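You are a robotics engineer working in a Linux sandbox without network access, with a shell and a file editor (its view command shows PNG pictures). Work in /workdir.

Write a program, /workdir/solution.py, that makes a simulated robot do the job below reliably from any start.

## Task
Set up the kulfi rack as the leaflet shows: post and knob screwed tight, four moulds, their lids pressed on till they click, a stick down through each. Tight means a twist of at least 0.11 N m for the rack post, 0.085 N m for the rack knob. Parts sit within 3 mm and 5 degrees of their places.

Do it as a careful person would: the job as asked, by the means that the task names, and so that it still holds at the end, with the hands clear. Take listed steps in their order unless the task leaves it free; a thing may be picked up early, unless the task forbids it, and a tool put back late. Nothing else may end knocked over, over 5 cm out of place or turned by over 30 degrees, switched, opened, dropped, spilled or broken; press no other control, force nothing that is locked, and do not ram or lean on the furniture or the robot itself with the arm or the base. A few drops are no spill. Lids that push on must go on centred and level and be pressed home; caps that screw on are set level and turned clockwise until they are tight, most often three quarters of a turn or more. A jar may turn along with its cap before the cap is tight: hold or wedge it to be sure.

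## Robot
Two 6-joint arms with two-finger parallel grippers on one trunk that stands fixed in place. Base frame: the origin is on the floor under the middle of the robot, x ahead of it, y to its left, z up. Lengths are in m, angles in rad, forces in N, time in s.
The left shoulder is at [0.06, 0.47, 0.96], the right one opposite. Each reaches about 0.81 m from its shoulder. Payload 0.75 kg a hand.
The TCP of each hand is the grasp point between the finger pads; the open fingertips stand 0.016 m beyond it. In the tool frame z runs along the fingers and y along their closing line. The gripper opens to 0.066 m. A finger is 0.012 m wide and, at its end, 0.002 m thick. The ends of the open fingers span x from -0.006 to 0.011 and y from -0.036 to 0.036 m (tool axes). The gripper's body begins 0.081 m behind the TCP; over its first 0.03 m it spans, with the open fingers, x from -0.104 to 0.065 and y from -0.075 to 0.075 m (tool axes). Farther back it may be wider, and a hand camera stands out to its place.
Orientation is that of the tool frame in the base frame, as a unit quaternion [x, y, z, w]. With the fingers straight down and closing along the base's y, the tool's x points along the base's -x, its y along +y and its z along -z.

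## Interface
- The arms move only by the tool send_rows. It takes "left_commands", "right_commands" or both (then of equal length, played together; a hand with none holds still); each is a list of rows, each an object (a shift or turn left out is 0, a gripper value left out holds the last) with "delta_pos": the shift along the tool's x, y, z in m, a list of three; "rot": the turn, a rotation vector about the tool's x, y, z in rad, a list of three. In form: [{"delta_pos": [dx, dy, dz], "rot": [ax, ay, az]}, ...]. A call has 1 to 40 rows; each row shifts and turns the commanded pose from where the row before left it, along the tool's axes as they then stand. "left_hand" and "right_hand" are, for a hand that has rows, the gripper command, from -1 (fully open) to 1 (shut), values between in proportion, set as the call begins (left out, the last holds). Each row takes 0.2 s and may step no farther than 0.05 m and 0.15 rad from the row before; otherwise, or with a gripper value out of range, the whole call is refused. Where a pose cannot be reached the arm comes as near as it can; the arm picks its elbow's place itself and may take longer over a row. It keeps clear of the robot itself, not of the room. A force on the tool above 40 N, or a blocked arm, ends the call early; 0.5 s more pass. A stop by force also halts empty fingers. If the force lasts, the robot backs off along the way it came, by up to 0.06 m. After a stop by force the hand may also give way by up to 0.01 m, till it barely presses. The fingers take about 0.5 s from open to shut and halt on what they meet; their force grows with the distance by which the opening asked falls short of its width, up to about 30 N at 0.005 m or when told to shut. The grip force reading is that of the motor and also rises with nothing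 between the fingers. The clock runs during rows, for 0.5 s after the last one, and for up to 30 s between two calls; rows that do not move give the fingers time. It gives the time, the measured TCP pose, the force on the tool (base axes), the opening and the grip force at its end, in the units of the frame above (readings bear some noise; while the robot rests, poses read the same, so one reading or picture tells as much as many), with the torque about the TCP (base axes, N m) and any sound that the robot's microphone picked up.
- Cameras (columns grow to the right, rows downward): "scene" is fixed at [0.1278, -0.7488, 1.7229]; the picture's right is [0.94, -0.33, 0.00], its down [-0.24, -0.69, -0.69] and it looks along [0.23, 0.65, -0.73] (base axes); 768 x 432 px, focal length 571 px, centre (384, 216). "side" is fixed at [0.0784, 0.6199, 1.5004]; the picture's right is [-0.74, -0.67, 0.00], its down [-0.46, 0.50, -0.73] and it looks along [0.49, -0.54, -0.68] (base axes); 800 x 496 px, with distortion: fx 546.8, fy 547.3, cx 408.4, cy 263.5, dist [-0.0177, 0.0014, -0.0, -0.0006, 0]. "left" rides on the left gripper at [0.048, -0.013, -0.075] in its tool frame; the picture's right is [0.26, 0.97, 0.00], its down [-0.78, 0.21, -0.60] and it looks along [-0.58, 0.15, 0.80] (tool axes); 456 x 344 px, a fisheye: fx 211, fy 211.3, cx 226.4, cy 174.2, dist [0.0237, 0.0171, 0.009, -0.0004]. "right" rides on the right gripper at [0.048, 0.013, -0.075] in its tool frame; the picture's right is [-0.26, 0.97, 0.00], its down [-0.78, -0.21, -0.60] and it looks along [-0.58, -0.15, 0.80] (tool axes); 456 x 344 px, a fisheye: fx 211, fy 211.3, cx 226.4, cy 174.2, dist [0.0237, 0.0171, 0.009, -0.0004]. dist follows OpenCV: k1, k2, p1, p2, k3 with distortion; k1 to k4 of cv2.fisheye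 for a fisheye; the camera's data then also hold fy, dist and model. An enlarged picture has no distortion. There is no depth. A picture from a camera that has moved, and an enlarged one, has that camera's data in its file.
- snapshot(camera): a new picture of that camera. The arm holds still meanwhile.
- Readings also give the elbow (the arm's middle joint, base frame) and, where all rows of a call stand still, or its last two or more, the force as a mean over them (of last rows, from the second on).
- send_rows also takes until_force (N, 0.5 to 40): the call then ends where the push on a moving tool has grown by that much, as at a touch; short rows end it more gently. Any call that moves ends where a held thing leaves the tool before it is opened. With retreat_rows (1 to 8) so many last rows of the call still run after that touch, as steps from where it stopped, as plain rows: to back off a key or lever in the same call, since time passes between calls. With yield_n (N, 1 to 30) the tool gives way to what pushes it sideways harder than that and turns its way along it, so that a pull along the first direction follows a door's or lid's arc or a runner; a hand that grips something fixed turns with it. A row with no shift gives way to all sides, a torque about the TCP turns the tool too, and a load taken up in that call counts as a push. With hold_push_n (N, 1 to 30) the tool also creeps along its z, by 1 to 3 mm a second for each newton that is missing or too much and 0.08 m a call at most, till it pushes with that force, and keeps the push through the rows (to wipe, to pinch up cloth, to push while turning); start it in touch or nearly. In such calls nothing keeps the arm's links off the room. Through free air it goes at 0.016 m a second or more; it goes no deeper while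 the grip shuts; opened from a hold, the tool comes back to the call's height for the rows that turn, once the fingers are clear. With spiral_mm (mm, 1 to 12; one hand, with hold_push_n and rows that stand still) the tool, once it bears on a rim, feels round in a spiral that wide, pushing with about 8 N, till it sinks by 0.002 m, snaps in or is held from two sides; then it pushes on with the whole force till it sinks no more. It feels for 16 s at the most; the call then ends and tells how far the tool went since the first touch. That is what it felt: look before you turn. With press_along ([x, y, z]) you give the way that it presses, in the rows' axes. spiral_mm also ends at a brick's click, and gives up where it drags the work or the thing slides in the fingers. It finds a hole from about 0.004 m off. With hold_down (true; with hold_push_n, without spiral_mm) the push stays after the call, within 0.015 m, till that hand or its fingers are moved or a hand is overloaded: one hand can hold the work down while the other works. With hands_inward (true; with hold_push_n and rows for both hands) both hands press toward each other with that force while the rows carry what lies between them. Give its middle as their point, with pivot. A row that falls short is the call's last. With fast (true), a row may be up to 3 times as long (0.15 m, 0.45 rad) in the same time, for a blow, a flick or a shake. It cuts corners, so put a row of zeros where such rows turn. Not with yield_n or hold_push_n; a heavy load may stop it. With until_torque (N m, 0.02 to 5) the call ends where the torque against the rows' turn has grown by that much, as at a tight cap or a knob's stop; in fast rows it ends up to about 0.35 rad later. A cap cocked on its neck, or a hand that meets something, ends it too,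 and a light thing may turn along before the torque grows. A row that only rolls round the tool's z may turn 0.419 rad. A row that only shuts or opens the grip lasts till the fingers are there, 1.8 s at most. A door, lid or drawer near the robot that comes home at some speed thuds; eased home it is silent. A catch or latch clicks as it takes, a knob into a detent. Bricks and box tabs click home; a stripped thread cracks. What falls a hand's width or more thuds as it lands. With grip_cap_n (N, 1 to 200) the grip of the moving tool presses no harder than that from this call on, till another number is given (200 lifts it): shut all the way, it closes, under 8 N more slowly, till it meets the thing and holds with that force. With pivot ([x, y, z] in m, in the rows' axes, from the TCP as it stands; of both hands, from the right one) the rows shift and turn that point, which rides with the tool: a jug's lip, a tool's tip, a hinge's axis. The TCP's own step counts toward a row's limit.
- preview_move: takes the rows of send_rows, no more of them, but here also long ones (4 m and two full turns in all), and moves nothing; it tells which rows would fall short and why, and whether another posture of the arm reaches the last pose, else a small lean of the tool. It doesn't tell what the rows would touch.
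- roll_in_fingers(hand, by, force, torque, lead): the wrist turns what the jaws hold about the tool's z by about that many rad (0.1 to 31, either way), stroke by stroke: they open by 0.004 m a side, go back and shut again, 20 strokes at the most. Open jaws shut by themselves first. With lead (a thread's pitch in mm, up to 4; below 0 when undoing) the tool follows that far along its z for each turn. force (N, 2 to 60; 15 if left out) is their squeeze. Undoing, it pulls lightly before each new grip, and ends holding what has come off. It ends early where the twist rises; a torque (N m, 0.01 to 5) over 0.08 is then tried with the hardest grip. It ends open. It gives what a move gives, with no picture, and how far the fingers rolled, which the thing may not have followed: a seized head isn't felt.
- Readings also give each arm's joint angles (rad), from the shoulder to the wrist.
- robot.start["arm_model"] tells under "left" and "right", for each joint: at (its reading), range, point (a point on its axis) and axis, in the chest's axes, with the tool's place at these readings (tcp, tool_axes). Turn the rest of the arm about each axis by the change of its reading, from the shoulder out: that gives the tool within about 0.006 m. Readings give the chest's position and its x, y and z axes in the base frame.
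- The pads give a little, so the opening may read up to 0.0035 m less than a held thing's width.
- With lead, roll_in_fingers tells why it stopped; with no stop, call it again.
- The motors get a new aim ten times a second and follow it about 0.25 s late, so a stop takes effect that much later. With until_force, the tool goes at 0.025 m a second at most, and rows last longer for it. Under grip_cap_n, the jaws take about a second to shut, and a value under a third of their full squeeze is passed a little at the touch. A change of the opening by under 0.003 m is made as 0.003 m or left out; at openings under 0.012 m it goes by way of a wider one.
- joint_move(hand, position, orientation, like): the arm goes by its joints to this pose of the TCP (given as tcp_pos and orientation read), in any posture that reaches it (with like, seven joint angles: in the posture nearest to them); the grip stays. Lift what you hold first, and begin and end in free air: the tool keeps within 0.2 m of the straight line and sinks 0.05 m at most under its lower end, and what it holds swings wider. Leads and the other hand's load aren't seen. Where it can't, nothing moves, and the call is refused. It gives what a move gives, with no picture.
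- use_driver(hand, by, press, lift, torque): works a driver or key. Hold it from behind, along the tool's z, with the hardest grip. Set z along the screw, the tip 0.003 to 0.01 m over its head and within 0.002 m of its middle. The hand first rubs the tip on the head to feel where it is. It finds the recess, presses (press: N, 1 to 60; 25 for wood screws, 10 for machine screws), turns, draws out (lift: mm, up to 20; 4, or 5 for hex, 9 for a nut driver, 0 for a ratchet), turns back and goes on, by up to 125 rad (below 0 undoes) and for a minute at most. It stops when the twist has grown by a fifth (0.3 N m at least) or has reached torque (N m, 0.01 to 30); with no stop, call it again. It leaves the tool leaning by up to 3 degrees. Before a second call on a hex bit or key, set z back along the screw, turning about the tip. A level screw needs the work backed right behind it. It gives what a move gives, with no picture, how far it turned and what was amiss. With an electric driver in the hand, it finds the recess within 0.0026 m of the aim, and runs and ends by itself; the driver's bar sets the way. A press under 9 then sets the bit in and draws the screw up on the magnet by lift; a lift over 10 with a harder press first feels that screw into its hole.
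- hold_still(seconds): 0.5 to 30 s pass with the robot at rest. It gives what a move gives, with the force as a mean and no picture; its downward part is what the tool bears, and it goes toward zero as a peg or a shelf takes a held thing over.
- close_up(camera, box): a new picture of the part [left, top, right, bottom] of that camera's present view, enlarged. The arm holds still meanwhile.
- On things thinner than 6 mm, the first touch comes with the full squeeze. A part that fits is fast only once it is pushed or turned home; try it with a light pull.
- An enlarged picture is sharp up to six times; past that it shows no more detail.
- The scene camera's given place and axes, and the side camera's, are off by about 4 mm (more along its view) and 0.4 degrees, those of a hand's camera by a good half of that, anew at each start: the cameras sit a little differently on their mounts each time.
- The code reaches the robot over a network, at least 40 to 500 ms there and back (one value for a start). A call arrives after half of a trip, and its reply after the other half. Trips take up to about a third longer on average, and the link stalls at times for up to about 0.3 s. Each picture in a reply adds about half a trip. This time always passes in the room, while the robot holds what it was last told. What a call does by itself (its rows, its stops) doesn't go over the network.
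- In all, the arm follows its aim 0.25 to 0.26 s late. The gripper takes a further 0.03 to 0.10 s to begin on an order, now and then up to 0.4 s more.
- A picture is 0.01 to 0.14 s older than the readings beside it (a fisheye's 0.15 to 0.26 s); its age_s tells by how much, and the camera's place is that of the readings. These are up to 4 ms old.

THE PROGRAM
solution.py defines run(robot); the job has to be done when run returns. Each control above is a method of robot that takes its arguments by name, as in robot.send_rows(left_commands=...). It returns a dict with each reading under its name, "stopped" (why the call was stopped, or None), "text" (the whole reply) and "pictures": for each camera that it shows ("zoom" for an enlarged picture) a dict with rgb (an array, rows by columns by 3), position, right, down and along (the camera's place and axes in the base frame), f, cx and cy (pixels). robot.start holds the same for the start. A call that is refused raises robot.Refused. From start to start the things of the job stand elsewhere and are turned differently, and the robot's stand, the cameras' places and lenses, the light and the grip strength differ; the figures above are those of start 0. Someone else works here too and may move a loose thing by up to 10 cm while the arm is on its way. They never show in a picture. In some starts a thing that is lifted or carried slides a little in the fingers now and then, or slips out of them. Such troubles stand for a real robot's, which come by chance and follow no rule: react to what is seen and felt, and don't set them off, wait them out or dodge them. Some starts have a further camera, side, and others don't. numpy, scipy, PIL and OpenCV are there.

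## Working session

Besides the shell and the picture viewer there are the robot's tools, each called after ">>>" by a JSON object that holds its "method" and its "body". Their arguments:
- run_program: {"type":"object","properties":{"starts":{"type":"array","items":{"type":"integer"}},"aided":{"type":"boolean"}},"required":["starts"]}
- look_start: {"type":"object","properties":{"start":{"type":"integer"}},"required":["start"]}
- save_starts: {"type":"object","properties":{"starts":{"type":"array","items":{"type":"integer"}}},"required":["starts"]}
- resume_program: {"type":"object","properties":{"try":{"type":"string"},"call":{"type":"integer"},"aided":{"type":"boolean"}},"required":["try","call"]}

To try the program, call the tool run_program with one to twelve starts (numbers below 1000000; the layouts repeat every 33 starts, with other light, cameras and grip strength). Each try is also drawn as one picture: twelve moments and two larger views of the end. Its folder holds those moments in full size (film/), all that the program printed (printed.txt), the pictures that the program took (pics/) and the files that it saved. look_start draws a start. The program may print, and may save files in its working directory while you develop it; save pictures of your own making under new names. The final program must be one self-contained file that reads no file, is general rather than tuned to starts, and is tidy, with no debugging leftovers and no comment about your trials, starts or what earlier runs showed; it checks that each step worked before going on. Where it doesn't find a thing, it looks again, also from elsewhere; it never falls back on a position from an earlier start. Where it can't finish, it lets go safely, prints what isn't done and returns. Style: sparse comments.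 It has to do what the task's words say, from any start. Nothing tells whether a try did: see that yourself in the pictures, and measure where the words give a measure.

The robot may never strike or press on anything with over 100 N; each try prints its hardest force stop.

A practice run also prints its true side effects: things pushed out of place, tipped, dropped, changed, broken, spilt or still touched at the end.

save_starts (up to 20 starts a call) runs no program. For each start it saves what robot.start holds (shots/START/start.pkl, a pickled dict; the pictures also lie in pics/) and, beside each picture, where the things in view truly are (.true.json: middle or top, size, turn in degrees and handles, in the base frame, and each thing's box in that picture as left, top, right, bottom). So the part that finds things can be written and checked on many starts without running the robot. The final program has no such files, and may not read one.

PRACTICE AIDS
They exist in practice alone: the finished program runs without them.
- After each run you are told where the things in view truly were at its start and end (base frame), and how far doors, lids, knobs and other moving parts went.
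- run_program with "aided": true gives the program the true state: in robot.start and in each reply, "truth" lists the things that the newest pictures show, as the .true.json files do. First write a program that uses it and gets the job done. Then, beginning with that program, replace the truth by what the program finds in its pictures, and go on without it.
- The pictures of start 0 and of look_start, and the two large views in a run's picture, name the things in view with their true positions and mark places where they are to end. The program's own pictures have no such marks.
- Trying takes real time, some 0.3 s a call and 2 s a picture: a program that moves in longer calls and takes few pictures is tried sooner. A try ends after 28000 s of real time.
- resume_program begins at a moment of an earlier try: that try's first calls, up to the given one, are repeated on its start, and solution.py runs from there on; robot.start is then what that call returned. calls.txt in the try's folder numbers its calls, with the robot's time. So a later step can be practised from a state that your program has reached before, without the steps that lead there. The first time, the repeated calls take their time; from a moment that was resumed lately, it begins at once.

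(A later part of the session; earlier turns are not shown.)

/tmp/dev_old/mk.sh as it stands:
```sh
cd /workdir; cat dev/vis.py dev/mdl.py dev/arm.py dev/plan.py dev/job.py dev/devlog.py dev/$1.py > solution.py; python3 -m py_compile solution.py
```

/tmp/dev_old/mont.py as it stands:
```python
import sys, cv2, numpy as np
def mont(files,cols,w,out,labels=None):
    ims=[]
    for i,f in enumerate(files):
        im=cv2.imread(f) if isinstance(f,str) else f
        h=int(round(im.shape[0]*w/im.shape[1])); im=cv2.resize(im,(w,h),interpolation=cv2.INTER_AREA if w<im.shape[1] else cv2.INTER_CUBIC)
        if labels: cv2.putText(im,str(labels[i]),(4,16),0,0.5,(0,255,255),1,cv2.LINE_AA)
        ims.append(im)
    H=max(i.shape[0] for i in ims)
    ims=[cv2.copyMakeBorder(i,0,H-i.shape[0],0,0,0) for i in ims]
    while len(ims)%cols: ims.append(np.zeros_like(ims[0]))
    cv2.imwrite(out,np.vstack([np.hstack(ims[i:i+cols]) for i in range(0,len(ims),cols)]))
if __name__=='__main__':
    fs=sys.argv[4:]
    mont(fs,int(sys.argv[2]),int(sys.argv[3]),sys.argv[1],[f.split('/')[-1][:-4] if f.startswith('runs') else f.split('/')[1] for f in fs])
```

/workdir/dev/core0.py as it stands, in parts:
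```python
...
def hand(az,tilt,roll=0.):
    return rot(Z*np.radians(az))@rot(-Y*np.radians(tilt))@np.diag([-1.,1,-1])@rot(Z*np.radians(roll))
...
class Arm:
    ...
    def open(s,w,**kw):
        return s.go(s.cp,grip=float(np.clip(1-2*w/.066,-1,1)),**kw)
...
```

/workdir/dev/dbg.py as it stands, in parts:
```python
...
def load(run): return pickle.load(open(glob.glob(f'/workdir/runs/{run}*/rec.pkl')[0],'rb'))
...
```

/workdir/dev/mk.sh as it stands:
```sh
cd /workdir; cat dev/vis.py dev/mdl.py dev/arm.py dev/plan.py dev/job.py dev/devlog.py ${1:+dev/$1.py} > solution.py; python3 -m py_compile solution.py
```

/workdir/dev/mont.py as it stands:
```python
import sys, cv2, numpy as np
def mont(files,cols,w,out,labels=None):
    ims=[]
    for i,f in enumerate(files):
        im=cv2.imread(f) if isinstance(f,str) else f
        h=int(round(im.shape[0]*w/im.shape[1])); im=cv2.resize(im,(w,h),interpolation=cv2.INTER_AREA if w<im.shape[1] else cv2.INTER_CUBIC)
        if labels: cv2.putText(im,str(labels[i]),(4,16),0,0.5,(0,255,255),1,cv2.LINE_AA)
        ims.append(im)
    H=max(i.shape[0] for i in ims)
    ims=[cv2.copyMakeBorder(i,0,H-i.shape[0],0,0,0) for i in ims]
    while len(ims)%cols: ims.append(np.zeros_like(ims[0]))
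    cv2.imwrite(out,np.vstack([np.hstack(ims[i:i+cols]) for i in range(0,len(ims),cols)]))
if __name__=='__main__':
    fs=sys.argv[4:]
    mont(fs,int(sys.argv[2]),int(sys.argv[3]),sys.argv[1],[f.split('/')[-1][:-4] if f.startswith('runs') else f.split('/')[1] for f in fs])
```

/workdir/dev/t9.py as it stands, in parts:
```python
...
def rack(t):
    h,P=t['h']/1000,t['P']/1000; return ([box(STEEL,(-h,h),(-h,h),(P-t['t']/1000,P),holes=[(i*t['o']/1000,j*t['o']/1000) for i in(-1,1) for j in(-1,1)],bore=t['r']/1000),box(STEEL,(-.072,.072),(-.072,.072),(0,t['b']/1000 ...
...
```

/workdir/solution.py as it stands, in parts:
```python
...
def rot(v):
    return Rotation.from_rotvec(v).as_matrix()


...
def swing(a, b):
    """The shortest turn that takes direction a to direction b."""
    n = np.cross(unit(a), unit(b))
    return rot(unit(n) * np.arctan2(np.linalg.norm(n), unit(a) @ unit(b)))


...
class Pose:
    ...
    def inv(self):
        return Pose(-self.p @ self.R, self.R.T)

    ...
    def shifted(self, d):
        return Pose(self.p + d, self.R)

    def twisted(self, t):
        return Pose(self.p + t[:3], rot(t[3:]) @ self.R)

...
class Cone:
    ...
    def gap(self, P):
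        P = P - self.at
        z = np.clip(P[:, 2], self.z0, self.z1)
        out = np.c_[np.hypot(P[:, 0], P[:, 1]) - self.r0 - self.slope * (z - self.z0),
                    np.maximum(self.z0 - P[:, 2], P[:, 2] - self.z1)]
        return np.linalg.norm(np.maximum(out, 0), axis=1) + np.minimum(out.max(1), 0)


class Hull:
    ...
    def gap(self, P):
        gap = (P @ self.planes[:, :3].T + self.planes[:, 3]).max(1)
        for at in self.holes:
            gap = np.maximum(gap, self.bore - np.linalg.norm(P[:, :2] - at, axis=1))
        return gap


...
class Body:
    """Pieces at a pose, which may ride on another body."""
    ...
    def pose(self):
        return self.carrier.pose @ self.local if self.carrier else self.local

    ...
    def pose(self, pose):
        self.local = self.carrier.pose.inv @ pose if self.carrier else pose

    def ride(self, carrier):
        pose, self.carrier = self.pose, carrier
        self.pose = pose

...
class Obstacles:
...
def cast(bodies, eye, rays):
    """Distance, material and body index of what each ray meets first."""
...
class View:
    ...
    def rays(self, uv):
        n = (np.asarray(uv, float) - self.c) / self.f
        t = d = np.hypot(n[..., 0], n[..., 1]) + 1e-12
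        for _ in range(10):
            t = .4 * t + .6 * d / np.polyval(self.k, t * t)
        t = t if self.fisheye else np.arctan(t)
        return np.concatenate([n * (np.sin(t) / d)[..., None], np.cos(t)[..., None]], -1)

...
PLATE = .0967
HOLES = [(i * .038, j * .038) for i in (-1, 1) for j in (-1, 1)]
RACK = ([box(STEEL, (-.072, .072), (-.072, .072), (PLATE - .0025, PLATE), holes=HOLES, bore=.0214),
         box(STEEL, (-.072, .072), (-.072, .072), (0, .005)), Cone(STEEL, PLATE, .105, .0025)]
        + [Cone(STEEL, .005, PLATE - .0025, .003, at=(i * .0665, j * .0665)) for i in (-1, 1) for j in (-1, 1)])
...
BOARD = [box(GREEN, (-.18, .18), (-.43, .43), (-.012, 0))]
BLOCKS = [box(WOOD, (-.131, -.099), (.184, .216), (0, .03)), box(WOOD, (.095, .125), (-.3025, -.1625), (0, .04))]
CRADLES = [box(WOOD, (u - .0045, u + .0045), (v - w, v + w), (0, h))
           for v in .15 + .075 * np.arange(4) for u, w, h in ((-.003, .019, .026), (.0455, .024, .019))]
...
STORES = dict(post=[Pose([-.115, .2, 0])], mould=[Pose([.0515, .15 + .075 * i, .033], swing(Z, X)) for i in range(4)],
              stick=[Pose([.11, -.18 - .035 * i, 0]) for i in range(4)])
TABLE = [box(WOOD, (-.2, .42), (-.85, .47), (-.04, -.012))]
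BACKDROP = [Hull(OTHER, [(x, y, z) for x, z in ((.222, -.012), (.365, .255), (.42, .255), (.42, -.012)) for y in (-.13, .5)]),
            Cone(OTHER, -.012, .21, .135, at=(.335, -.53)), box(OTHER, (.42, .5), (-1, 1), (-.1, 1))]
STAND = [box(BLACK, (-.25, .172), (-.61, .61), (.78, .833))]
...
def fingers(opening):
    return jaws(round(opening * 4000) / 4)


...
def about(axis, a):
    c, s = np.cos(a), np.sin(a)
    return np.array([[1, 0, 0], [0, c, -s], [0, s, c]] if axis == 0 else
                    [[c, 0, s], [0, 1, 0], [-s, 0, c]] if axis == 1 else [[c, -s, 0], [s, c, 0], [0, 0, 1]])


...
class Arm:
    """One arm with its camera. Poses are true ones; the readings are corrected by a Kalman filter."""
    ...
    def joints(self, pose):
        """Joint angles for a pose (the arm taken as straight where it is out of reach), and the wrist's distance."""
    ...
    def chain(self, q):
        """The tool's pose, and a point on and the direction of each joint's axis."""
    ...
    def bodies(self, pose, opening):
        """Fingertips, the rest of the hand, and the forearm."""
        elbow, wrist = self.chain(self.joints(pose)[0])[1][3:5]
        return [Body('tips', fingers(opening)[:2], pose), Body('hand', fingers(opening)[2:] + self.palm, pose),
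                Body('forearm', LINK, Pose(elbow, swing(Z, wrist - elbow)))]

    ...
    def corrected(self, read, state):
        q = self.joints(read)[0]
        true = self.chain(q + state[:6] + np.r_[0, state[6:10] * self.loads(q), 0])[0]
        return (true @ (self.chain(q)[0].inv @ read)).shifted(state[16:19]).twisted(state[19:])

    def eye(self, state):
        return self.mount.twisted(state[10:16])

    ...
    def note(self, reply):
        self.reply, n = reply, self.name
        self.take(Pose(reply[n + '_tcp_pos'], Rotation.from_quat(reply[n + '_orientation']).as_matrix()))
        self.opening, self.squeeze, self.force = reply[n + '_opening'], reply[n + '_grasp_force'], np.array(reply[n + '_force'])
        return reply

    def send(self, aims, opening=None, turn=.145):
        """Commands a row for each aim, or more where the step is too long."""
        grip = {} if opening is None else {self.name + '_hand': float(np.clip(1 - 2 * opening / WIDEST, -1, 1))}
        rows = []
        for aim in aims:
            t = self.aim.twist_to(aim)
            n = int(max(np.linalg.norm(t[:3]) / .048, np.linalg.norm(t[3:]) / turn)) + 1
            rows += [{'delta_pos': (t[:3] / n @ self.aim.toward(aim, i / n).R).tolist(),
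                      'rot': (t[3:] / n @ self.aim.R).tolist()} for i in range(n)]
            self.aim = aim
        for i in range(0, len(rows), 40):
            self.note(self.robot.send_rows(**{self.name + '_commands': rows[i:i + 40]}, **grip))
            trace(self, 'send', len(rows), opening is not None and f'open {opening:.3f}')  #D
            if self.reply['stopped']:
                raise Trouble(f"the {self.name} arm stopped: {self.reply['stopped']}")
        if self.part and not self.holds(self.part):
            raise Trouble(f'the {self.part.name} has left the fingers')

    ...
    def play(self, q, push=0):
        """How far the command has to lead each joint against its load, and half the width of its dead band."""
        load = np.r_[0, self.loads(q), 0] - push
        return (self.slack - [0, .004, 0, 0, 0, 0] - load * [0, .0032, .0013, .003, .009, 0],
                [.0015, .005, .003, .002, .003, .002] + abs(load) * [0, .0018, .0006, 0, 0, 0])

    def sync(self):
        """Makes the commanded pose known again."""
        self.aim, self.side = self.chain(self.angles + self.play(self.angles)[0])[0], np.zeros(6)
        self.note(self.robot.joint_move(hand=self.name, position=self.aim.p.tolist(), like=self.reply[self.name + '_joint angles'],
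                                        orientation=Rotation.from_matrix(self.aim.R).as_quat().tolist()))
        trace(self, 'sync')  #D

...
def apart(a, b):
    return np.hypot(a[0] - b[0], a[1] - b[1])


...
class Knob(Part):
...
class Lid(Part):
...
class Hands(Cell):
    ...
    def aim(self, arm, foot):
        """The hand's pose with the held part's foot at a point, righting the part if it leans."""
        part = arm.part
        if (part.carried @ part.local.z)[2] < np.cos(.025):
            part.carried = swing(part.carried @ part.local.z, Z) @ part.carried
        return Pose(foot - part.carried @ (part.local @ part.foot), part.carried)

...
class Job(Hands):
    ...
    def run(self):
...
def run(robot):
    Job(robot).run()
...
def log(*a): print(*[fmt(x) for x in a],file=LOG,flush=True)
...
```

```bash
cd /workdir; sed -n 420,810p dev/job.py
```

```text
                break
        arm.move(self.aim(arm, mouth + Z * .003))
        log('over', (part.pose @ part.foot - mouth) * 1000, part.pose.z)  #D
        return mouth, point

    def enter(self, arm, mouth, depth, under, point):
        """Lowers the held part's foot that deep into a mouth, feeling round for it if need be."""
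        part = arm.part
        sunk = lambda: mouth[2] - (part.pose @ part.foot)[2]
        arm.move(self.aim(arm, mouth - Z * (depth + .002)), step=.001, free=False)
        for radius in .001, .002, None:
            self.measure(arm, under, point, .001, .02)
            log('enter', (part.pose @ part.foot - mouth) * 1000, part.pose.z)  #D
            if sunk() > .55 * depth and apart(part.pose @ part.foot, mouth) < .0025:
                return
            if radius and apart(part.pose @ part.foot, mouth) < .005:
                low = mouth - Z * (depth + .003)
                circle = [low + radius * (X * np.cos(a) + Y * np.sin(a)) for a in np.linspace(0, 2 * np.pi, 9)]
                arm.move(*[self.aim(arm, p) for p in circle + [low]], step=.001, free=False)
        raise Trouble(f'the {part.name} did not go in')

    def straddle(self, part):
        """Sets the open right hand upright round the post or the knob."""
        arm = self.right
        R = pointing(bearing(arm.shoulder, part.pose.p), 0)
        at = lambda height: Pose(part.pose @ [0, 0, part.height + part.depth + height], R)
        if np.linalg.norm(arm.pose.p - at(.045).p) > .012:
            self.go(arm, at(.045), part.opening, [at(0) @ turn for turn in turns(60)])
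        self.check_rack(self.look(arm, {self.rack: lying(.003, .03)}))
        self.review()
        if self.in_way(self.rack.pose.p, .004):
            raise Trouble('something lies too near the rack')
        arm.move(at(.02), opening=part.opening)
        self.look(arm)
        arm.move(at(.005))
        arm.settle(at(0), .0008)

    def leave_rack(self, doubt):
        """Lifts the open right hand, and finds the rack, whose turn is known only to within doubt."""
        arm = self.right
        arm.roll(-arm.angles[5])
        arm.move(arm.pose.shifted(Z * .045), step=.006)
        self.look(arm, only=[self.board, self.blocks] + self.unused(Mould))
        poses = [self.rack.pose @ Pose(R=about(2, a)) for a in np.arange(-doubt, doubt + .01, .2)]
        self.refine(self.rack, poses, self.sight, lying(.004, .08))
        self.check_rack(self.look(arm, {self.rack: lying(.002, .02)}))

    def clearance(self, body, spot):
        """How far a body keeps from the rack while that is slid to the spot and turned there."""
        P, way = body.points[::3, :2], np.linspace(self.rack.pose.p, spot, 8)[1:, :2]
        slid = np.abs((P[:, None] - way) @ self.rack.pose.R[:2, :2]).max(2).min() - .072
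        return min(slid, np.linalg.norm(P - spot[:2], axis=1).min() - .102)

    def in_way(self, spot, margin):
        return [part for part in self.unused((Lid, Knob)) if not part.lost and self.clearance(part, spot) < margin]


# ---------------------------------------------------------------- the job

class Job(Hands):
    spot = None

    def survey(self):
        self.find_board()
        for kind, seats in STORES.items():
            for part, seat in zip([part for part in self.parts if part.name == kind], seats):
                part.pose, part.lost = self.board.pose @ seat, False
        self.search(4)

    def choose_spot(self):
        """Where the rack is within easy reach of both arms and free to turn."""
        def cost(spot):
            free = min(self.clearance(body, spot) for body in [self.blocks, self.cradles] + self.unused(Mould))
            return (beyond(apart(spot, self.right.shoulder), .47, .03) + beyond(apart(spot, self.left.shoulder), .63, .05)
                    + beyond(-free, -.03, .01) + 1.2 * len(self.in_way(spot, .012)) + 3 * apart(spot, self.rack.pose.p))

        return min((self.board.pose @ [u, v, 0] for u in np.arange(-.09, .07, .015) for v in np.arange(-.2, .07, .015)), key=cost)

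    def make_room(self, spot, margin):
        """Puts aside what lies in the rack's way."""
        for _ in range(5):
            self.search()
            arm = next((arm for arm in self.arms if arm.part), None)
            if not arm and not self.in_way(spot, margin):
                return
            if arm:
                ways = [(0, arm, arm.part, arm.part.local.inv)]
            else:
                ways = [(cost, arm, part, grasp) for arm in self.arms
                        for part, holds in [self.holds(arm, self.in_way(spot, margin))] for cost, grasp in holds]
            found, limit = None, np.inf
            for cost, arm, part, grasp in sorted(ways, key=lambda way: way[0])[:6]:
                for price, place in self.free_places(part, spot, arm):
                    if cost + price < limit:
                        total = cost + price + self.berth(arm, part, grasp, place, limit=limit - cost - price)[1]
                        if total < limit:
                            found, limit = (arm, part, grasp, place), total
            if not found:
                raise Trouble('no way to make room for the rack')
            arm, part, grasp, place = found
            log('## clear', part.name, part.pose, arm.name, place, limit)  #D
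            if not arm.part:
                self.pick(arm, part, grasp)
            self.put_down(arm, place)
        raise Trouble('the way is still not clear')

    def free_places(self, part, spot, arm):
        """The best few places on the board for putting a part aside, as (cost, pose)."""
        user = self.left if isinstance(part, Knob) else self.right
        others = np.vstack([body.points for body in self.things([part]) if body in self.parts + [self.blocks, self.cradles]])
        found = []
        for u, v in product(np.arange(-.14, .15, .02), np.arange(-.39, .4, .02)):
            place = self.board.pose @ Pose([u, v, 0])
            free = min(np.linalg.norm(others[:, :2] - place.p[:2], axis=1).min() - .025, apart(place.p, spot) - .14)
            reach = beyond(apart(place.p, user.shoulder), .4, .15) + beyond(apart(place.p, arm.shoulder), .5, .08)
            if free > .008 and reach < 12 and self.clearance(part.at(place), spot) > .02:
                found.append((reach + beyond(-free, -.05, .025) + 2 * apart(place.p, part.pose.p), place))
        return sorted(found, key=lambda pair: pair[0])[:6]

    def bring_rack(self):
        """Slides the rack to the work spot, by the web between two holes."""
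        arm, rack = self.right, self.rack
        self.search()
        self.spot = self.choose_spot()
        log('spot', self.spot * 1000, [apart(self.spot, a.shoulder).round(3) for a in self.arms])  #D
        self.make_room(self.spot, .012)
        if apart(self.spot, rack.pose.p) < .01:
            return
        grasps = [turn @ Pose([-.038, 0, PLATE + .006], pointing(0, tilt)) for turn in turns(90) for tilt in range(0, 50, 10)]
        shift = (self.spot - rack.pose.p) * [1, 1, 0]
        pose = self.room([rack]).best(arm, [rack.pose @ grasp for grasp in grasps], .058,
                                      extra=lambda pose: 5 * pose.z[2] + arm.strain(pose.shifted(shift)))[0]
        if not pose:
            raise Trouble('the rack is out of reach')
        grasp = rack.pose.inv @ pose
        self.go(arm, pose.shifted(Z * .05), .058, [pose, pose.shifted(shift)])
        self.check_rack(self.look(arm, {rack: lying(.003, .02)}))
        self.review()
        if self.in_way(self.spot, .006):
            raise Trouble('something lies in the way of the rack')
        arm.settle((rack.pose @ grasp).shifted(Z * .022), .0015, .003)
        self.look(arm)
        arm.move(rack.pose @ grasp)
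        arm.grip(0)
        if not .028 < arm.opening < .039:
            raise Trouble('the fingers missed the rack')
        held = arm.pose.inv @ rack.pose
        try:
            arm.move(arm.pose.shifted((self.spot - rack.pose.p) * [1, 1, 0] + Z * .002), step=.005, free=False)
        finally:
            pose = arm.pose @ held
            rack.pose = Pose([*pose.p[:2], BOARD_TOP], swing(pose.z, Z) @ pose.R)
        arm.grip(.058)
        arm.move(arm.pose.shifted(Z * .05), step=.006, still=2)
        self.check_rack(self.look(arm, {rack: lying(.005, .06)}))
        if apart(self.spot, rack.pose.p) > .02:
            raise Trouble('the rack did not come along')

    def seat(self, kind, hole):
        return self.rack.pose @ Pose([*hole, kind.level])

    def below(self, kind, hole):
        """What a part of that kind is put on."""
        parts = [part for part in self.parts if part.hole == hole and part.carrier is self.rack]
        return {Knob: parts, Stick: [part for part in parts if isinstance(part, Lid)]}.get(kind) or parts + [self.rack]

    def fetch(self, kind):
        """Takes a part of that kind in hand, after turning the rack if need be; returns the arm and the hole to fill."""
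        taken = [part.hole for part in self.parts if isinstance(part, kind) and part.carrier is self.rack]
        holes = [hole for hole in ([(0, 0)] if kind in (Post, Knob) else HOLES) if hole not in taken]
        for may_turn in kind not in (Post, Knob) and not self.right.part, False:
            self.search()
            hands = [(arm, arm.part, [(0, arm.part.local.inv)]) for arm in self.arms if arm.part]
            hands = hands or [(arm, *self.holds(arm, self.unused(kind))) for arm in self.arms]
            hands = [hand for hand in hands if hand[2]]
            if not hands:
                raise Trouble(f'no way to take a {kind.__name__.lower()}')
            easiest = min(hands, key=lambda hand: hand[2][0][0])
            ways = []
            for (arm, part, holds), hole in product(hands, holes):
                way = (easiest[2][0][0] + 3 if may_turn else np.inf,)
                for cost, grasp in holds:
                    if cost < way[0]:
                        cost += self.berth(arm, part, grasp, self.seat(kind, hole), self.below(kind, hole), way[0] - cost)[1]
                        way = (cost, arm, part, grasp, hole) if cost < way[0] else way
                ways += [way] * (len(way) > 1)
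            log('plan', kind.__name__, easiest[0].name, easiest[2][0][0], [(round(float(w[0]), 1), w[1].name[0]) for w in ways])  #D
            if ways:
                far = lambda way: apart(self.seat(kind, way[4]).p, way[1].shoulder)
                _, arm, part, grasp, hole = min(ways, key=lambda way: way[0] - 30 * far(way) * may_turn)
                if not arm.part:
                    self.pick(arm, part, grasp)
                return arm, hole
            if may_turn:
                self.offer(easiest[0], holes)
        raise Trouble(f'no way to bring a {kind.__name__.lower()} to its place')

    def offer(self, arm, holes):
        """Turns the rack by its knob, always the way that tightens, till these holes face the arm."""
        def aside(turn):
            at = self.rack.pose
            angles = [bearing(at.p, at @ [*hole, 0]) - turn - bearing(at.p, arm.shoulder) for hole in holes]
            return sorted(abs((a + 180) % 360 - 180) for a in angles)[:2][-1] + turn / 50

        angle, knob, hand = np.radians(min(range(15, 266, 5), key=aside)), self.parts[1], self.right
        log('## spin', np.degrees(angle))  #D
        if not self.left.part:
            self.make_room(self.rack.pose.p, .006)
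        self.straddle(knob)
        hand.roll(-angle / 2 - hand.angles[5])
        hand.grip(0)
        back = (self.spot - self.rack.pose.p) * [1, 1, 0]
        hand.move(hand.pose.shifted(Z * .007 + unit(back) * min(np.linalg.norm(back), .005)), free=False)
        before = hand.angles[5]
        try:
            hand.roll(angle, .15)
        finally:
            self.rack.pose = self.rack.pose @ Pose(R=about(2, before - hand.angles[5]))
        hand.grip(knob.opening)
        self.leave_rack(.2)

    def confirm(self, arm, part, hole, height=0.):
        """Looks whether a part that was let go sits in its seat, or that far above it; if not, it counts as lying about."""
        seat = self.seat(type(part), hole).shifted(Z * height)
        top = seat @ (part.foot + Z * (part.entry + .01))
        fit = self.look(arm, {self.rack: lying(.001, .01), part: np.diag([.001, .001, .003, .03, .03, .001])}, focus=(top, .06))
        seat = self.seat(type(part), hole).shifted(Z * height)
        off, share = seat.inv @ part.pose, fit.seen(part)
        log('left at', off, share)  #D
        part.hole = hole
        if share < .2 or abs(off.p[2]) > .004 or off.z[2] < np.cos(.12):
            part.ride(None)
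            part.lost = share < .2
            raise Trouble(f'the {part.name} does not sit right')
        part.pose = seat

    def set_on(self, kind):
        """Stands the post or the knob on its stud."""
        arm, hole = self.fetch(kind)
        part, under, height = arm.part, self.below(kind, hole), kind.entry - kind.catch
        mouth, point = self.hover(arm, self.seat(kind, hole), under, .0008)
        self.enter(arm, mouth, part.catch, under, point)
        self.let_go(arm, self.rack, self.seat(kind, hole).shifted(Z * height))
        part.turned = 0
        self.confirm(arm if point is None else self.other(arm), part, hole, height)

    def screw(self, part):
        """Turns the post or the knob down, till it is so tight that the rack turns along under the hand's push."""
        arm = self.right
        if part.carrier is not self.rack:
            self.set_on(type(part))
        self.make_room(self.rack.pose.p, .006)
        self.straddle(part)
        arm.roll(-2.4 - arm.angles[5])
        twist = lambda: arm.reply['right_wrist_torque'][2]
        tight = False
        while not tight and part.turned < part.thread + 14:
            for i, angle in enumerate([4.8] if part.turned + 6 < part.thread else [1.2] * 4):
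                part.turned += arm.roll(angle, .4, .00016, .0015 * (i == 0), None if i else 0)
                log('  turned', part.turned, twist(), arm.opening * 1000)  #D
                if not arm.holds(part):
                    part.lost, part.carrier, part.local = True, None, part.pose
                    raise Trouble(f'the {part.name} is not on its stud')
                if twist() > .13:
                    tight = self.tighten(twist)
                    break
            arm.send([arm.aim @ Pose(-Z * .0015)] * (1 + 4 * tight), part.opening if tight else None)
            if not tight:
                arm.roll(-2.4 - arm.angles[5], opening=part.opening - .008)
        part.local = Pose(Z * (part.level + (part.entry - part.catch) * (part.turned < .7 * part.thread)))
        self.leave_rack(.8)
        if not tight or part.turned < .7 * part.thread:
            part.turned = 0
            raise Trouble(f'the {part.name} did not screw down')
        part.done = True

    def tighten(self, twist):
        """Pushes harder, which holds the rack better, till the twist is well over what is asked."""
        arm, pushed = self.right, 0
        for push in 0, .003, .003, .004:
            if arm.angles[5] < 2.65:
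                arm.roll(.25, .1, press=push)
                pushed += push
                log('  twist', twist())  #D
                if twist() > .21 or twist() < .09:
                    break
        tight = twist() > .21
        arm.aim, aim = arm.aim, arm.aim @ Pose(-Z * pushed)
        arm.send([aim])
        return tight

    def put_mould(self):
        arm, hole = self.fetch(Mould)
        part, seat = arm.part, self.seat(Mould, hole)
        mouth = self.hover(arm, seat, [self.rack], .004, False)[0]
        arm.move(self.aim(arm, seat @ part.foot + Z * .04))
        self.measure(arm, [self.rack])
        arm.move(self.aim(arm, seat @ part.foot + Z * part.drop), step=.003, free=False)
        log('foot', part.drop, (part.pose.p - seat.p) * 1000, part.pose.z)  #D
        if (part.pose @ part.foot)[2] > mouth[2] - .04:
            raise Trouble('the mould did not go in')
        self.let_go(arm, self.rack, seat)
        self.confirm(arm, part, hole)

    def put_lid(self):
        arm, hole = self.fetch(Lid)
        part, seat, under = arm.part, self.seat(Lid, hole), self.below(Lid, hole)
        mouth, point = self.hover(arm, seat, under, .001)
        self.enter(arm, mouth, .006, under, point)
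        home = self.aim(arm, seat.p)
        for newtons in 12, 22, 27, 32, 36:
            arm.press(home, newtons)
            if 'snap' in arm.reply['text'] or 'click' in arm.reply['text']:
                break
        else:
            raise Trouble('the lid did not click')
        log('snap', newtons, (part.pose.p - seat.p) * 1000)  #D
        arm.press(home, newtons + 3)
        arm.press(arm.pose, 0)
        self.let_go(arm, self.rack, seat)
        self.confirm(arm if point is None else self.other(arm), part, hole)

    def put_stick(self):
        arm, hole = self.fetch(Stick)
        part, seat, under = arm.part, self.seat(Stick, hole), self.below(Stick, hole)
        mouth, point = self.hover(arm, seat, under, .0012)
        self.enter(arm, mouth, .012, under, point)
        arm.move(self.aim(arm, seat.p + Z * .008), free=False)
        arm.move(self.aim(arm, seat.p - Z * .002), step=.002, free=False)
        log('foot', (part.pose.p - seat.p) * 1000, part.pose.z)  #D
        if part.pose.p[2] > seat.p[2] + .005:
            raise Trouble('the stick did not go down')
        self.let_go(arm, self.rack, seat)
        self.confirm(arm if point is None else self.other(arm), part, hole)

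    def recover(self):
        """Brings the hands back into free air, with what they still hold."""
        for arm in self.arms:
            arm.sync()
            if arm.part and not arm.holds(arm.part):
                arm.part.ride(None)
                arm.part.lost, arm.part = True, None
            if not arm.part and arm.squeeze > 5:
                arm.grip(min(arm.opening + .02, WIDEST))
            if arm.pose.p[2] < arm.clear - .005:
                arm.move(arm.pose.shifted(Z * (arm.clear - arm.pose.p[2])), step=.005, free=False)

    def attempt(self, step, tries=6):
        for _ in range(tries):
            try:
                self.recover() if _ else None
                step()
                return True
            except (Trouble, self.robot.Refused) as trouble:
                print(f'Trouble: {trouble}')
                log('TROUBLE', trouble)  #D
        return False

    def stand_down(self):
        for arm in self.arms:
            if arm.part:
                self.put_down(arm, arm.part.origin)
        for arm in self.arms:
            self.park(arm)

    def run(self):
        post, knob = self.parts[:2]
        steps = [('finding the parts', self.survey), ('bringing the rack within reach', self.bring_rack),
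                 ('the post', partial(self.screw, post)), ('the knob', partial(self.screw, knob))]
        steps += [(f'{name} {n}', step) for name, step in (('mould', self.put_mould), ('lid', self.put_lid), ('stick', self.put_stick))
                  for n in range(1, 5)]
        self.recover()
        for i, (name, step) in enumerate(steps):
            mark(self, name)  #D
            if not self.attempt(step):
                print('Not done:', ', '.join(name for name, _ in steps[i:]))
                self.attempt(self.recover, 1)
                break
        else:
            print('The kulfi rack is set up.')
        self.attempt(self.stand_down, 3)


def run(robot):
    Job(robot).run()
```

```bash
cd /workdir; cat dev/dbg.py dev/lg.sh; ls runs; ls runs/020_start12; python3 -c "
import json,glob
f=sorted(glob.glob('shots/0/pics/*scene*.true.json'))[0]
print(open(f).read()[:3000])"
```

```text
import sys,pickle,json,glob; sys.path.insert(0,'/workdir/dev')
exec(open('/workdir/dev/vis.py').read()); exec(open('/workdir/dev/mdl.py').read())
from mont import mont
np.set_printoptions(suppress=True,linewidth=200)
def things(start):
    th={}
    for f in glob.glob(f'/workdir/shots/{start%33}/pics/*.true.json'):
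        for t in json.load(open(f))['things']: th[(t['name'],tuple(t['centre']))]=t
    return list(th.values())
def world(start):
    T=things(start); B=[t for t in T if t['name']=='green parts board'][0]['centre']; B=Pose([B[0],B[1],.742])
    W=[Body('board',BOARD,B),Body('table',TABLE,B),Body('blocks',BLOCKS,B)]
    for t in T:
        c=np.array(t['centre']); n=t['name']
        if n=='kulfi rack': W.append(Body('rack',RACK,Pose([c[0],c[1],.742])))
        if n=='rack post': W.append(Body('post',POST,Pose([c[0],c[1],.742])))
        if n=='rack knob': W.append(Body('knob',KNOB,Pose([c[0],c[1],.742])))
        if n=='bamboo stick': W.append(Body('stick',STICK,Pose([c[0],c[1],.742])))
        if n=='kulfi mould': W.append(Body('mould',MOULD,Pose(c+[.0355,0,0],swing(Z,X))))
        if n=='mould lid':
            R=rot(Y*np.radians(t['tilt'])); W.append(Body('lid',LID,Pose(c-.011*R[:,2],R)))
    return W
def mount(start,name):
    m=start['arm_model'][name]; T=Pose(np.array(m['tcp'])+start['chest position'],Rotation.from_matrix(np.array(m['tool_axes']).T).as_matrix())
    return T.inv@View(start['pictures'][name]).read
def draw(fit,k=2,vi=0):
    v=fit.views[vi]; o=fit.outlines[vi]; n0=sum(len(x.P) for x in fit.outlines[:vi])
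    im=cv2.resize(np.clip(v.rgb,0,255).astype(np.uint8)[...,::-1],None,fx=k,fy=k,interpolation=cv2.INTER_CUBIC)
    for u,w in zip((o.uv+.5)*k-.5,fit.weight[n0:]): cv2.circle(im,(int(u[0]*16),int(u[1]*16)),14,(255,0,0) if w>.5 else (0,0,255),-1,cv2.LINE_AA,4)
    return im

def load(run): return pickle.load(open(glob.glob(f'/workdir/runs/{run}*/rec.pkl')[0],'rb'))
def image(r,dots=True,w=456):
    im=cv2.imdecode(r['pic']['rgb'],1); k=w/im.shape[1]; im=cv2.resize(im,None,fx=k,fy=k,interpolation=cv2.INTER_CUBIC)
    if dots and 'uv' in r:
        for u,x in zip((r['uv']+.5)*k-.5,r['w']): cv2.circle(im,(int(u[0]*16),int(u[1]*16)),11,(255,0,0) if x>.5 else (0,0,255),-1,cv2.LINE_AA,4)
    return im
def show(run,idx,cols=4,w=456,dots=1,out='/tmp/a.png'):
    R=load(run)['rec']; idx=[i for i in idx if i<len(R)]
    mont([image(R[i],dots,w) for i in idx],cols,w,out,idx)
if __name__=='__main__' and len(sys.argv)>2: show(sys.argv[1],eval(sys.argv[2]),*map(int,sys.argv[3:]))
SHAPES=dict(board=BOARD,blocks=BLOCKS,rack=RACK,table=TABLE,cradles=CRADLES,backdrop=BACKDROP,stand=STAND,post=POST,knob=KNOB,mould=MOULD,lid=LID,stick=STICK)
def view(r): return View({**r['pic'],'rgb':cv2.imdecode(r['pic']['rgb'],1)[...,::-1]})
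def scene(r,otherop=.03):
    W=[]
    for n,p,R in r['bodies']:
        pc=SHAPES.get(n) or (fingers(r['op']) if n=='fingers' else fingers(otherop)[:2] if n=='tips' else fingers(otherop)[2:] if n=='hand' else None)
        if pc: W.append(Body(n,pc,Pose(p,R)))
    return W,Body('camera',[],Pose(*r['eye']))
# lg.sh RUN [grep -v pattern]
cat /workdir/runs/$1*/log.txt | awk '!/^ \. / || /heard|stopp/' | grep -Ev "${2:-^pic|go miss|^mount}" | cut -c1-${3:-200}
003_start0
004_start0
005_start0
006_start0
006_start12
006_start5
007_start25
008_start0
009_start0
010_start0
011_start0
012_start12
013_start12
014_start12
015_start12
016_start12
017_start12
018_start12
019_start12
020_start111
020_start12
020_start45
020_start78
calls.txt
film
film.png
log.txt
pics
printed.txt
rec.pkl
solution.py
{"time_s": 0.0, "things": [{"name": "kulfi mould", "centre": [0.486, 0.13, 0.775], "size": [0.052, 0.052, 0.097], "yaw": -90.0, "tilt": 90, "foot_top_z": [0.749, 0.801], "box": [381, 187, 424, 210]}, {"name": "bamboo stick", "centre": [0.579, -0.2, 0.809], "size": [0.005, 0.005, 0.135], "yaw": -90.0, "tilt": 0, "foot_top_z": [0.742, 0.877], "box": [503, 268, 513, 300]}, {"name": "kulfi mould", "centre": [0.486, 0.205, 0.775], "size": [0.052, 0.052, 0.097], "yaw": -90.0, "tilt": 90, "foot_top_z": [0.749, 0.801], "box": [370, 167, 412, 189]}, {"name": "bamboo stick", "centre": [0.579, -0.235, 0.809], "size": [0.005, 0.005, 0.135], "yaw": -90.0, "tilt": 0, "foot_top_z": [0.742, 0.877], "box": [511, 282, 522, 314]}, {"name": "kulfi mould", "centre": [0.486, 0.28, 0.775], "size": [0.052, 0.052, 0.097], "yaw": -90.0, "tilt": 90, "foot_top_z": [0.749, 0.801], "box": [361, 149, 401, 169]}, {"name": "bamboo stick", "centre": [0.579, -0.27, 0.809], "size": [0.005, 0.005, 0.135], "yaw": -90.0, "tilt":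 0, "foot_top_z": [0.742, 0.877], "box": [520, 297, 532, 328]}, {"name": "kulfi mould", "centre": [0.486, 0.355, 0.775], "size": [0.052, 0.052, 0.097], "yaw": -90.0, "tilt": 90, "foot_top_z": [0.749, 0.801], "box": [352, 131, 391, 151]}, {"name": "bamboo stick", "centre": [0.579, -0.305, 0.809], "size": [0.005, 0.005, 0.135], "yaw": -90.0, "tilt": 0, "foot_top_z": [0.742, 0.877], "box": [529, 312, 542, 343]}, {"name": "rack post", "centre": [0.354, 0.18, 0.796], "size": [0.022, 0.022, 0.109], "yaw": -90.0, "tilt": 0, "foot_top_z": [0.742, 0.851], "box": [334, 176, 345, 204]}, {"name": "rack knob", "centre": [0.32, 0.293, 0.757], "size": [0.036, 0.036, 0.03], "yaw": 126.0, "tilt": 0, "foot_top_z": [0.742, 0.772], "box": [307, 171, 322, 186]}, {"name": "mould lid", "centre": [0.36, -0.067, 0.753], "size": [0.05, 0.05, 0.022], "yaw": -95.0, "tilt": 0, "foot_top_z": [0.742, 0.764], "box": [366, 276, 391, 299]}, {"name": "mould lid", "centre": [0.525, -0.241, 0.753], "size": [0.05, 0.05, 0.022], "yaw": 152.0, "tilt": 0, "foot_top_z": [0.742, 0.764], "box": [474, 319, 500, 345]}, {"name": "mould lid", "centre": [0.57, -0.376, 0.753], "size": [0.05, 0.05, 0.022], "yaw": -75.0, "tilt": 0, "foot_top_z": [0.742, 0.764], "box": [528, 371, 557, 399]}, {"name": "mould lid", "centre": [0.656, -0.266, 0.751], "size": [0.05, 0.05, 0.022], "yaw": -172.0, "tilt": 26, "foot_top_z": [0.729, 0.773], "box": [539, 312, 564, 336]}, {"name": "kulfi rack", "centre": [0.519, -0.02, 0.794], "size": [0.144, 0.144, 0.105], "yaw": -90.0, "tilt": 0, "foot_top_z": [0.742, 0.847], "box": [397, 194, 488, 287]}, {"name": "green parts board", "centre": [0.469, -0.02, 0.756], "size": [0.86, 0.36, 0.052], "yaw": -90.0, "tilt": 0, "foot_top_z": [0.73, 0.782], "box": [293, 129, 601, 432]}]}
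```

```bash
cd /workdir; cat > dev/mock.py <<'EOF'
"""Offline stand-in: python3 dev/mock.py START  (runs /workdir/solution.py in /tmp/mock/START)"""
import sys,os,pickle,json,glob,time,copy
import numpy as np, cv2
N=int(sys.argv[1]); D=f'/tmp/mock/{N}'; os.makedirs(D,exist_ok=True); os.chdir(D)
exec(compile(open('/workdir/solution.py').read(),'/workdir/solution.py','exec'))
rng=np.random.default_rng(N)
COL=np.array([[150,140,130],[120,160,125],[135,160,140],[160,155,100],[190,145,150],[25,28,28]],float)
class Mock:
    class Refused(Exception): pass
    def __init__(s):
        s.start=pickle.load(open(f'/workdir/shots/{N%33}/start.pkl','rb')); s.t=0; s.cpu=time.process_time(); s.used=0
        th={}
        for f in glob.glob(f'/workdir/shots/{N%33}/pics/*.true.json'):
            for t in json.load(open(f))['things']: th[(t['name'],tuple(t['centre']))]=t
        T=list(th.values()); B=[t for t in T if t['name']=='green parts board'][0]['centre']; s.B=B=Pose([B[0],B[1],.742])
        s.fixed=[Body(n,p,B) for n,p in (('board',BOARD),('table',TABLE),('blocks',BLOCKS),('cradles',CRADLES),('backdrop',BACKDROP))]+[Body('stand',STAND)]
        s.rack=Body('rack',RACK,B@Pose([.05,0,0])); s.parts=[k(B@p) for k in (Post,Mould,Stick) for p in STORES[k.__name__.lower()]]
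        for t in T:
            c=np.array(t['centre'])
            if t['name']=='rack knob': s.parts.append(Knob(Pose([c[0],c[1],.742])))
            if t['name']=='mould lid': R=rot(Y*np.radians(t['tilt'])); s.parts.append(Lid(Pose(c-.011*R[:,2],R)))
        assert len(s.parts)==14,len(s.parts)
        for p in s.parts: p.snapped=False; p.turned=0
        s.A={}
        for n in ('left','right'):
            a=s.A[n]=Arm(s,n); a.q=a.angles.copy(); a.aim=a.read; a.op=a.opening; a.held=None; a.tz=0; a.cmd=-1
            a.err=rng.normal(0,1,len(a.state))*a.SPREAD*.8; a.err[16:]=0; a.err[6:10]*=.3; a.hand=Body('h',[],a.corrected(a.read,a.err))
        s.hits=set()
    def tick(s,dt):
        c=time.process_time(); s.t+=dt+.3+c-s.cpu; s.used+=c-s.cpu
    def reply(s,**k):
        r=dict(stopped=None,text=s.__dict__.pop('sound',''),time_s=s.t,pictures={}); r.update(k)
        for n,a in s.A.items():
            r.update({n+'_tcp_pos':a.read.p.tolist(),n+'_orientation':Rotation.from_matrix(a.read.R).as_quat().tolist(),n+'_force':[0,0,0],n+'_wrist_torque':[0,0,round(a.tz,2)],
              n+'_opening':a.op,n+'_grasp_force':30*(a.cmd>.99),n+'_joint angles':[0]*7})
        s.cpu=time.process_time(); return r
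    def seat(s,p):
        holes=[(0,0)] if isinstance(p,(Post,Knob)) else HOLES
        return min((s.rack.pose@Pose([*h,p.level]) for h in holes),key=lambda q:apart(q.p,p.pose.p))
    def floor(s,p):
        seat=s.seat(p); off=apart(seat.p,p.pose@p.foot)
        if off<.02 and p.pose.z[2]>.95:
            if off>{'mould':.012,'stick':.005}.get(p.name,.002): return seat.p[2]+p.entry,None
            up=(p.entry-p.catch)*(1-p.turned/p.thread) if hasattr(p,'thread') else .003*(p.name=='lid' and not p.snapped)
            return seat.p[2]+up,seat
        return (.742 if p.name in('lid','knob') and p.pose.z[2]>.999 else .72),None
    def step(s,a):
        q,far=a.joints(a.aim); assert far<.62,('reach',far)
        sag,band=a.play(a.q); band=np.array(band); old=a.hand.pose; q5=a.q[5]
        a.q=np.clip(a.q,q-sag-band,q-sag+band); a.read=a.chain(a.q)[0]; p=a.held; a.tz=0
        a.hand.pose=a.corrected(a.read,a.err)
        if p is s.rack: s.rack.pose=Pose([*p.pose.p[:2],.742],swing(p.pose.z,Z)@p.pose.R)
        elif p and p.carrier is s.rack:
            d=a.q[5]-q5; p.turned+=d; over=max(p.turned-p.thread,0); p.turned-=over
            s.rack.pose=s.rack.pose@Pose(R=about(2,-over)); a.tz=.25 if over else .03
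            p.local=Pose(Z*(p.level+(p.entry-p.catch)*(1-p.turned/p.thread)))
        elif p:
            z,seat=s.floor(p); up=z-p.pose.p[2]
            if up>.012 and seat and p.name=='lid' and not p.snapped: p.snapped=True; s.sound='heard: snap'; up-=.003
            if up>0: a.read=a.read.shifted(Z*up); a.q=a.joints(a.read)[0]; a.hand.pose=a.corrected(a.read,a.err)
        o=s.A['left' if a.name=='right' else 'right']
        near=[b for b in s.fixed+[s.rack]+s.parts if b is not p and not (p and p.carrier is s.rack and b is s.rack)]+o.bodies(o.hand.pose,o.op)
        O=Obstacles(near)
        for b in a.bodies(a.hand.pose,a.op)+([p] if p and p is not s.rack and not s.floor(p)[1] and p.pose.p[2]>.79 else []):
            g=O.gap([b],.001)
            if g<-.001 and (round(s.t),b.name,O.nearest) not in s.hits: s.hits.add((round(s.t),b.name,O.nearest)); log('   HIT',a.name,b.name,O.nearest,g*1000)
    def grip(s,a,cmd):
        a.cmd=cmd; want=(1-cmd)/2*.066
        if a.held and want>a.op:
            p,a.held=a.held,None
            if p is s.rack: p.ride(None)
            elif p.carrier is not s.rack:
                z,seat=s.floor(p); p.ride(s.rack if seat else None); log('   RELEASE',p.name,bool(seat),(p.pose.p[2]-z)*1000)
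                p.pose=Pose([*(seat or p.pose).p[:2],z if seat else .742])
        if not a.held and cmd>.99:
            for p in s.parts:
                c=a.hand.pose.inv@(p.pose@(Z*p.height))
                if np.linalg.norm(c*[1,.5,.5]-[.002,0,.004])<.009:
                    log('   GRASP',p.name,c*1000); a.held=p; a.op=p.width-.0012
                    if not (p.carrier is s.rack and p.name in('post','knob')): p.ride(a.hand); p.local=p.local.shifted(-Y*c[1]).twisted(np.r_[0,0,0,rng.normal(0,.015,3)])
                    return
            c=s.rack.pose.inv@a.hand.pose.p
            if abs(c[2]-PLATE)<.02 and np.hypot(*c[:2])<.06: a.held=s.rack; s.rack.ride(a.hand); a.op=.0333; return
        if not a.held: a.op=want
    def send_rows(s,**k):
        (n,a),=[(n,a) for n,a in s.A.items() if n+'_commands' in k]; rows=k[n+'_commands']; s.tick(.2*len(rows)+.5)
        assert 1<=len(rows)<=40; json.dumps(k)
        if n+'_hand' in k: s.grip(a,k[n+'_hand'])
        for r in rows:
            w=np.array(r['rot']); assert np.linalg.norm(r['delta_pos'])<=.05 and np.linalg.norm(w)<=(.419 if np.hypot(*w[:2])<1e-6 else .15),r
            a.aim=a.aim@Pose(r['delta_pos'],rot(w)); s.step(a)
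        return s.reply()
    def joint_move(s,hand,position,orientation,like):
        s.tick(1); a=s.A[hand]; a.aim=Pose(position,Rotation.from_quat(orientation).as_matrix()); s.step(a); return s.reply()
    def shot(s,a,pic,size):
        v=View({**pic,'rgb':np.zeros((size[1],size[0],3))}); cam=a.hand.pose@a.eye(a.err); read=a.read@a.mount
        uv=np.mgrid[:size[1],:size[0]].reshape(2,-1).T[:,::-1]; o=s.A['left' if a.name=='right' else 'right']
        far,stuff,which=cast(s.fixed+[s.rack]+s.parts+[Body('f',fingers(a.op),a.hand.pose)]+o.bodies(o.hand.pose,o.op),cam.p,v.rays(uv)@cam.R.T)
        im=(COL[stuff]*np.r_[np.ones(3),.85,1,1,1,1+.15*np.sin(np.arange(30)*2.4)][which][:,None]).reshape(size[1],size[0],3)
        im=np.clip(cv2.GaussianBlur(im,(0,0),.7)+rng.normal(0,2,im.shape),0,255).astype(np.uint8)
        return {**pic,'rgb':im,'position':read.p.tolist(),'right':read.R[:,0].tolist(),'down':read.R[:,1].tolist(),'along':read.R[:,2].tolist()}
    def snapshot(s,camera):
        s.tick(.2)
        return s.reply(pictures={camera:s.start['pictures'][camera] if camera=='scene' else s.shot(s.A[camera],s.start['pictures'][camera],(456,344))})
    def close_up(s,camera,box):
        s.tick(.2); a=s.A[camera]; l,t,r,b=box; assert 0<=l<r<=456 and 0<=t<b<=344,box
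        d=a.lens.rays([[l,t],[r,b],[l,b],[r,t]]); n=d[:,:2]/np.maximum(d[:,2:],.2); f=456/np.ptp(n,axis=0).max(); c=228-f*(n.max(0)+n.min(0))/2
        return s.reply(pictures={'zoom':s.shot(a,dict(f=f,cx=c[0],cy=c[1],position=[0,0,0],right=X,down=Y,along=Z),(456,456))})
M=Mock()
try: run(M)
finally:
    ok=sum(p.carrier is M.rack and (p.name!='lid' or p.snapped) and p.turned>=getattr(p,'thread',0) for p in M.parts)
    print('MOCK',N,'placed',ok,'t',round(M.t),'cpu',round(M.used),'pics',len(REC),'hits',len(M.hits))
EOF
sh dev/mk.sh; export OMP_NUM_THREADS=1 OPENBLAS_NUM_THREADS=1; time timeout 550 python3 dev/mock.py 12 2>&1 | tail -20; grep -v '^ \. ' /tmp/mock/12/log.txt | cut -c1-200 | tail -40
```

```text
Trouble: the mould does not sit right
Trouble: a mould is not to be found
Trouble: a mould is not to be found
Trouble: a mould is not to be found
Trouble: a mould is not to be found
Trouble: a mould is not to be found
Not done: mould 1, mould 2, mould 3, mould 4, lid 1, lid 2, lid 3, lid 4, stick 1, stick 2, stick 3, stick 4
MOCK 12 placed 3 t 584 cpu 46 pics 141 hits 0
  found mould 7.4e-16 <[316.3 -433.5 742.0] z[0.0 -0.0 1.0]>
  found mould 7.4e-16 <[316.4 -391.5 742.0] z[0.0 -0.0 1.0]>
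watch left 7.56 False
  go miss [0 0 0 -1 1 -1] q [-0.67 0.56 1.17 0 1.41 0]
pic 130 l  [0 -0.1 0] [0 0 0] 581 0.74
pic 131 l  [0 0 0] [0 0 0] 581 0.74
  found mould 8.33e-16 <[334.5 -355.6 742.0] z[0.0 -0.0 1.0]>
  found mould 8.33e-16 <[352.0 -601.6 742.0] z[0.0 -0.0 1.0]>
watch left 2 False
  go miss [0 0 0 0 0 0] q [-0.74 0.21 1.66 0 1.27 -0.52]
pic 132 l  [-0.2 -0.1 0] [0 0 0] 429 0.74
pic 133 l  [0 -0.1 0] [0 0 0] 430 0.74
  found mould 1.11e-15 <[331.5 -361.6 742.0] z[0.0 -0.0 1.0]>
  found mould 1.11e-15 <[345.9 -619.6 742.0] z[0.0 -0.0 1.0]>
watch left 0 True
pic 134 l  [0 0 0] [0 0 0] 428 0.74
  found mould 9.71e-16 <[334.0 -601.6 742.0] z[0.0 -0.0 1.0]>
  found mould 8.33e-16 <[282.9 -619.5 742.0] z[0.0 -0.0 1.0]>
watch right 2 False
  go miss [0 0 0 0 0 0] q [0.14 0.31 1.53 0 1.3 0]
pic 135 r  [0.1 -0.1 0] [0 0 0] 462 0.72
pic 136 r  [0 0 0] [0 0 0] 464 0.72
  found mould 6.48e-16 <[286.5 -367.5 742.0] z[0.0 -0.0 1.0]>
  found mould 5.55e-16 <[256.3 -457.4 742.0] z[0.0 -0.0 1.0]>
watch right 2 False
  go miss [0 0 0 0 0 0] q [0.02 -0.09 1.98 0 1.25 0]
pic 137 r  [0 -0.1 -0.1] [0 0 0] 440 0.66
pic 138 r  [0 0 0] [0 0 0] 439 0.66
  found mould -3.02e-10 <[258.9 -634.4 742.0] z[0.0 -0.0 1.0]>
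  found mould -3.29e-10 <[646.5 -338.3 742.0] z[0.0 -0.0 1.0]>
watch right 2 False
  go miss [0 0 0 0 0 0] q [0.11 0.72 0.92 0 1.51 0]
pic 139 r  [0.1 -0.1 0.2] [0 0 0] 418 0.77
pic 140 r  [0.1 -0.1 0] [0 0 0] 420 0.78
  found mould -3.02e-10 <[258.9 -634.4 742.0] z[0.0 -0.0 1.0]>
  found mould -3.84e-10 <[333.9 -634.6 742.0] z[0.0 -0.0 1.0]>
TROUBLE a mould is not to be found
  go miss [0 0 0 0 0 0] q [-0.21 -0.3 1.92 0.01 1.34 -0.04]
  go miss [0 0 0 1 0 0] q [0.21 -0.3 1.92 -0.01 1.34 0.04]
## end t 584 cpu 75
real	1m15.630s
user	1m13.445s
sys	0m2.021s
```

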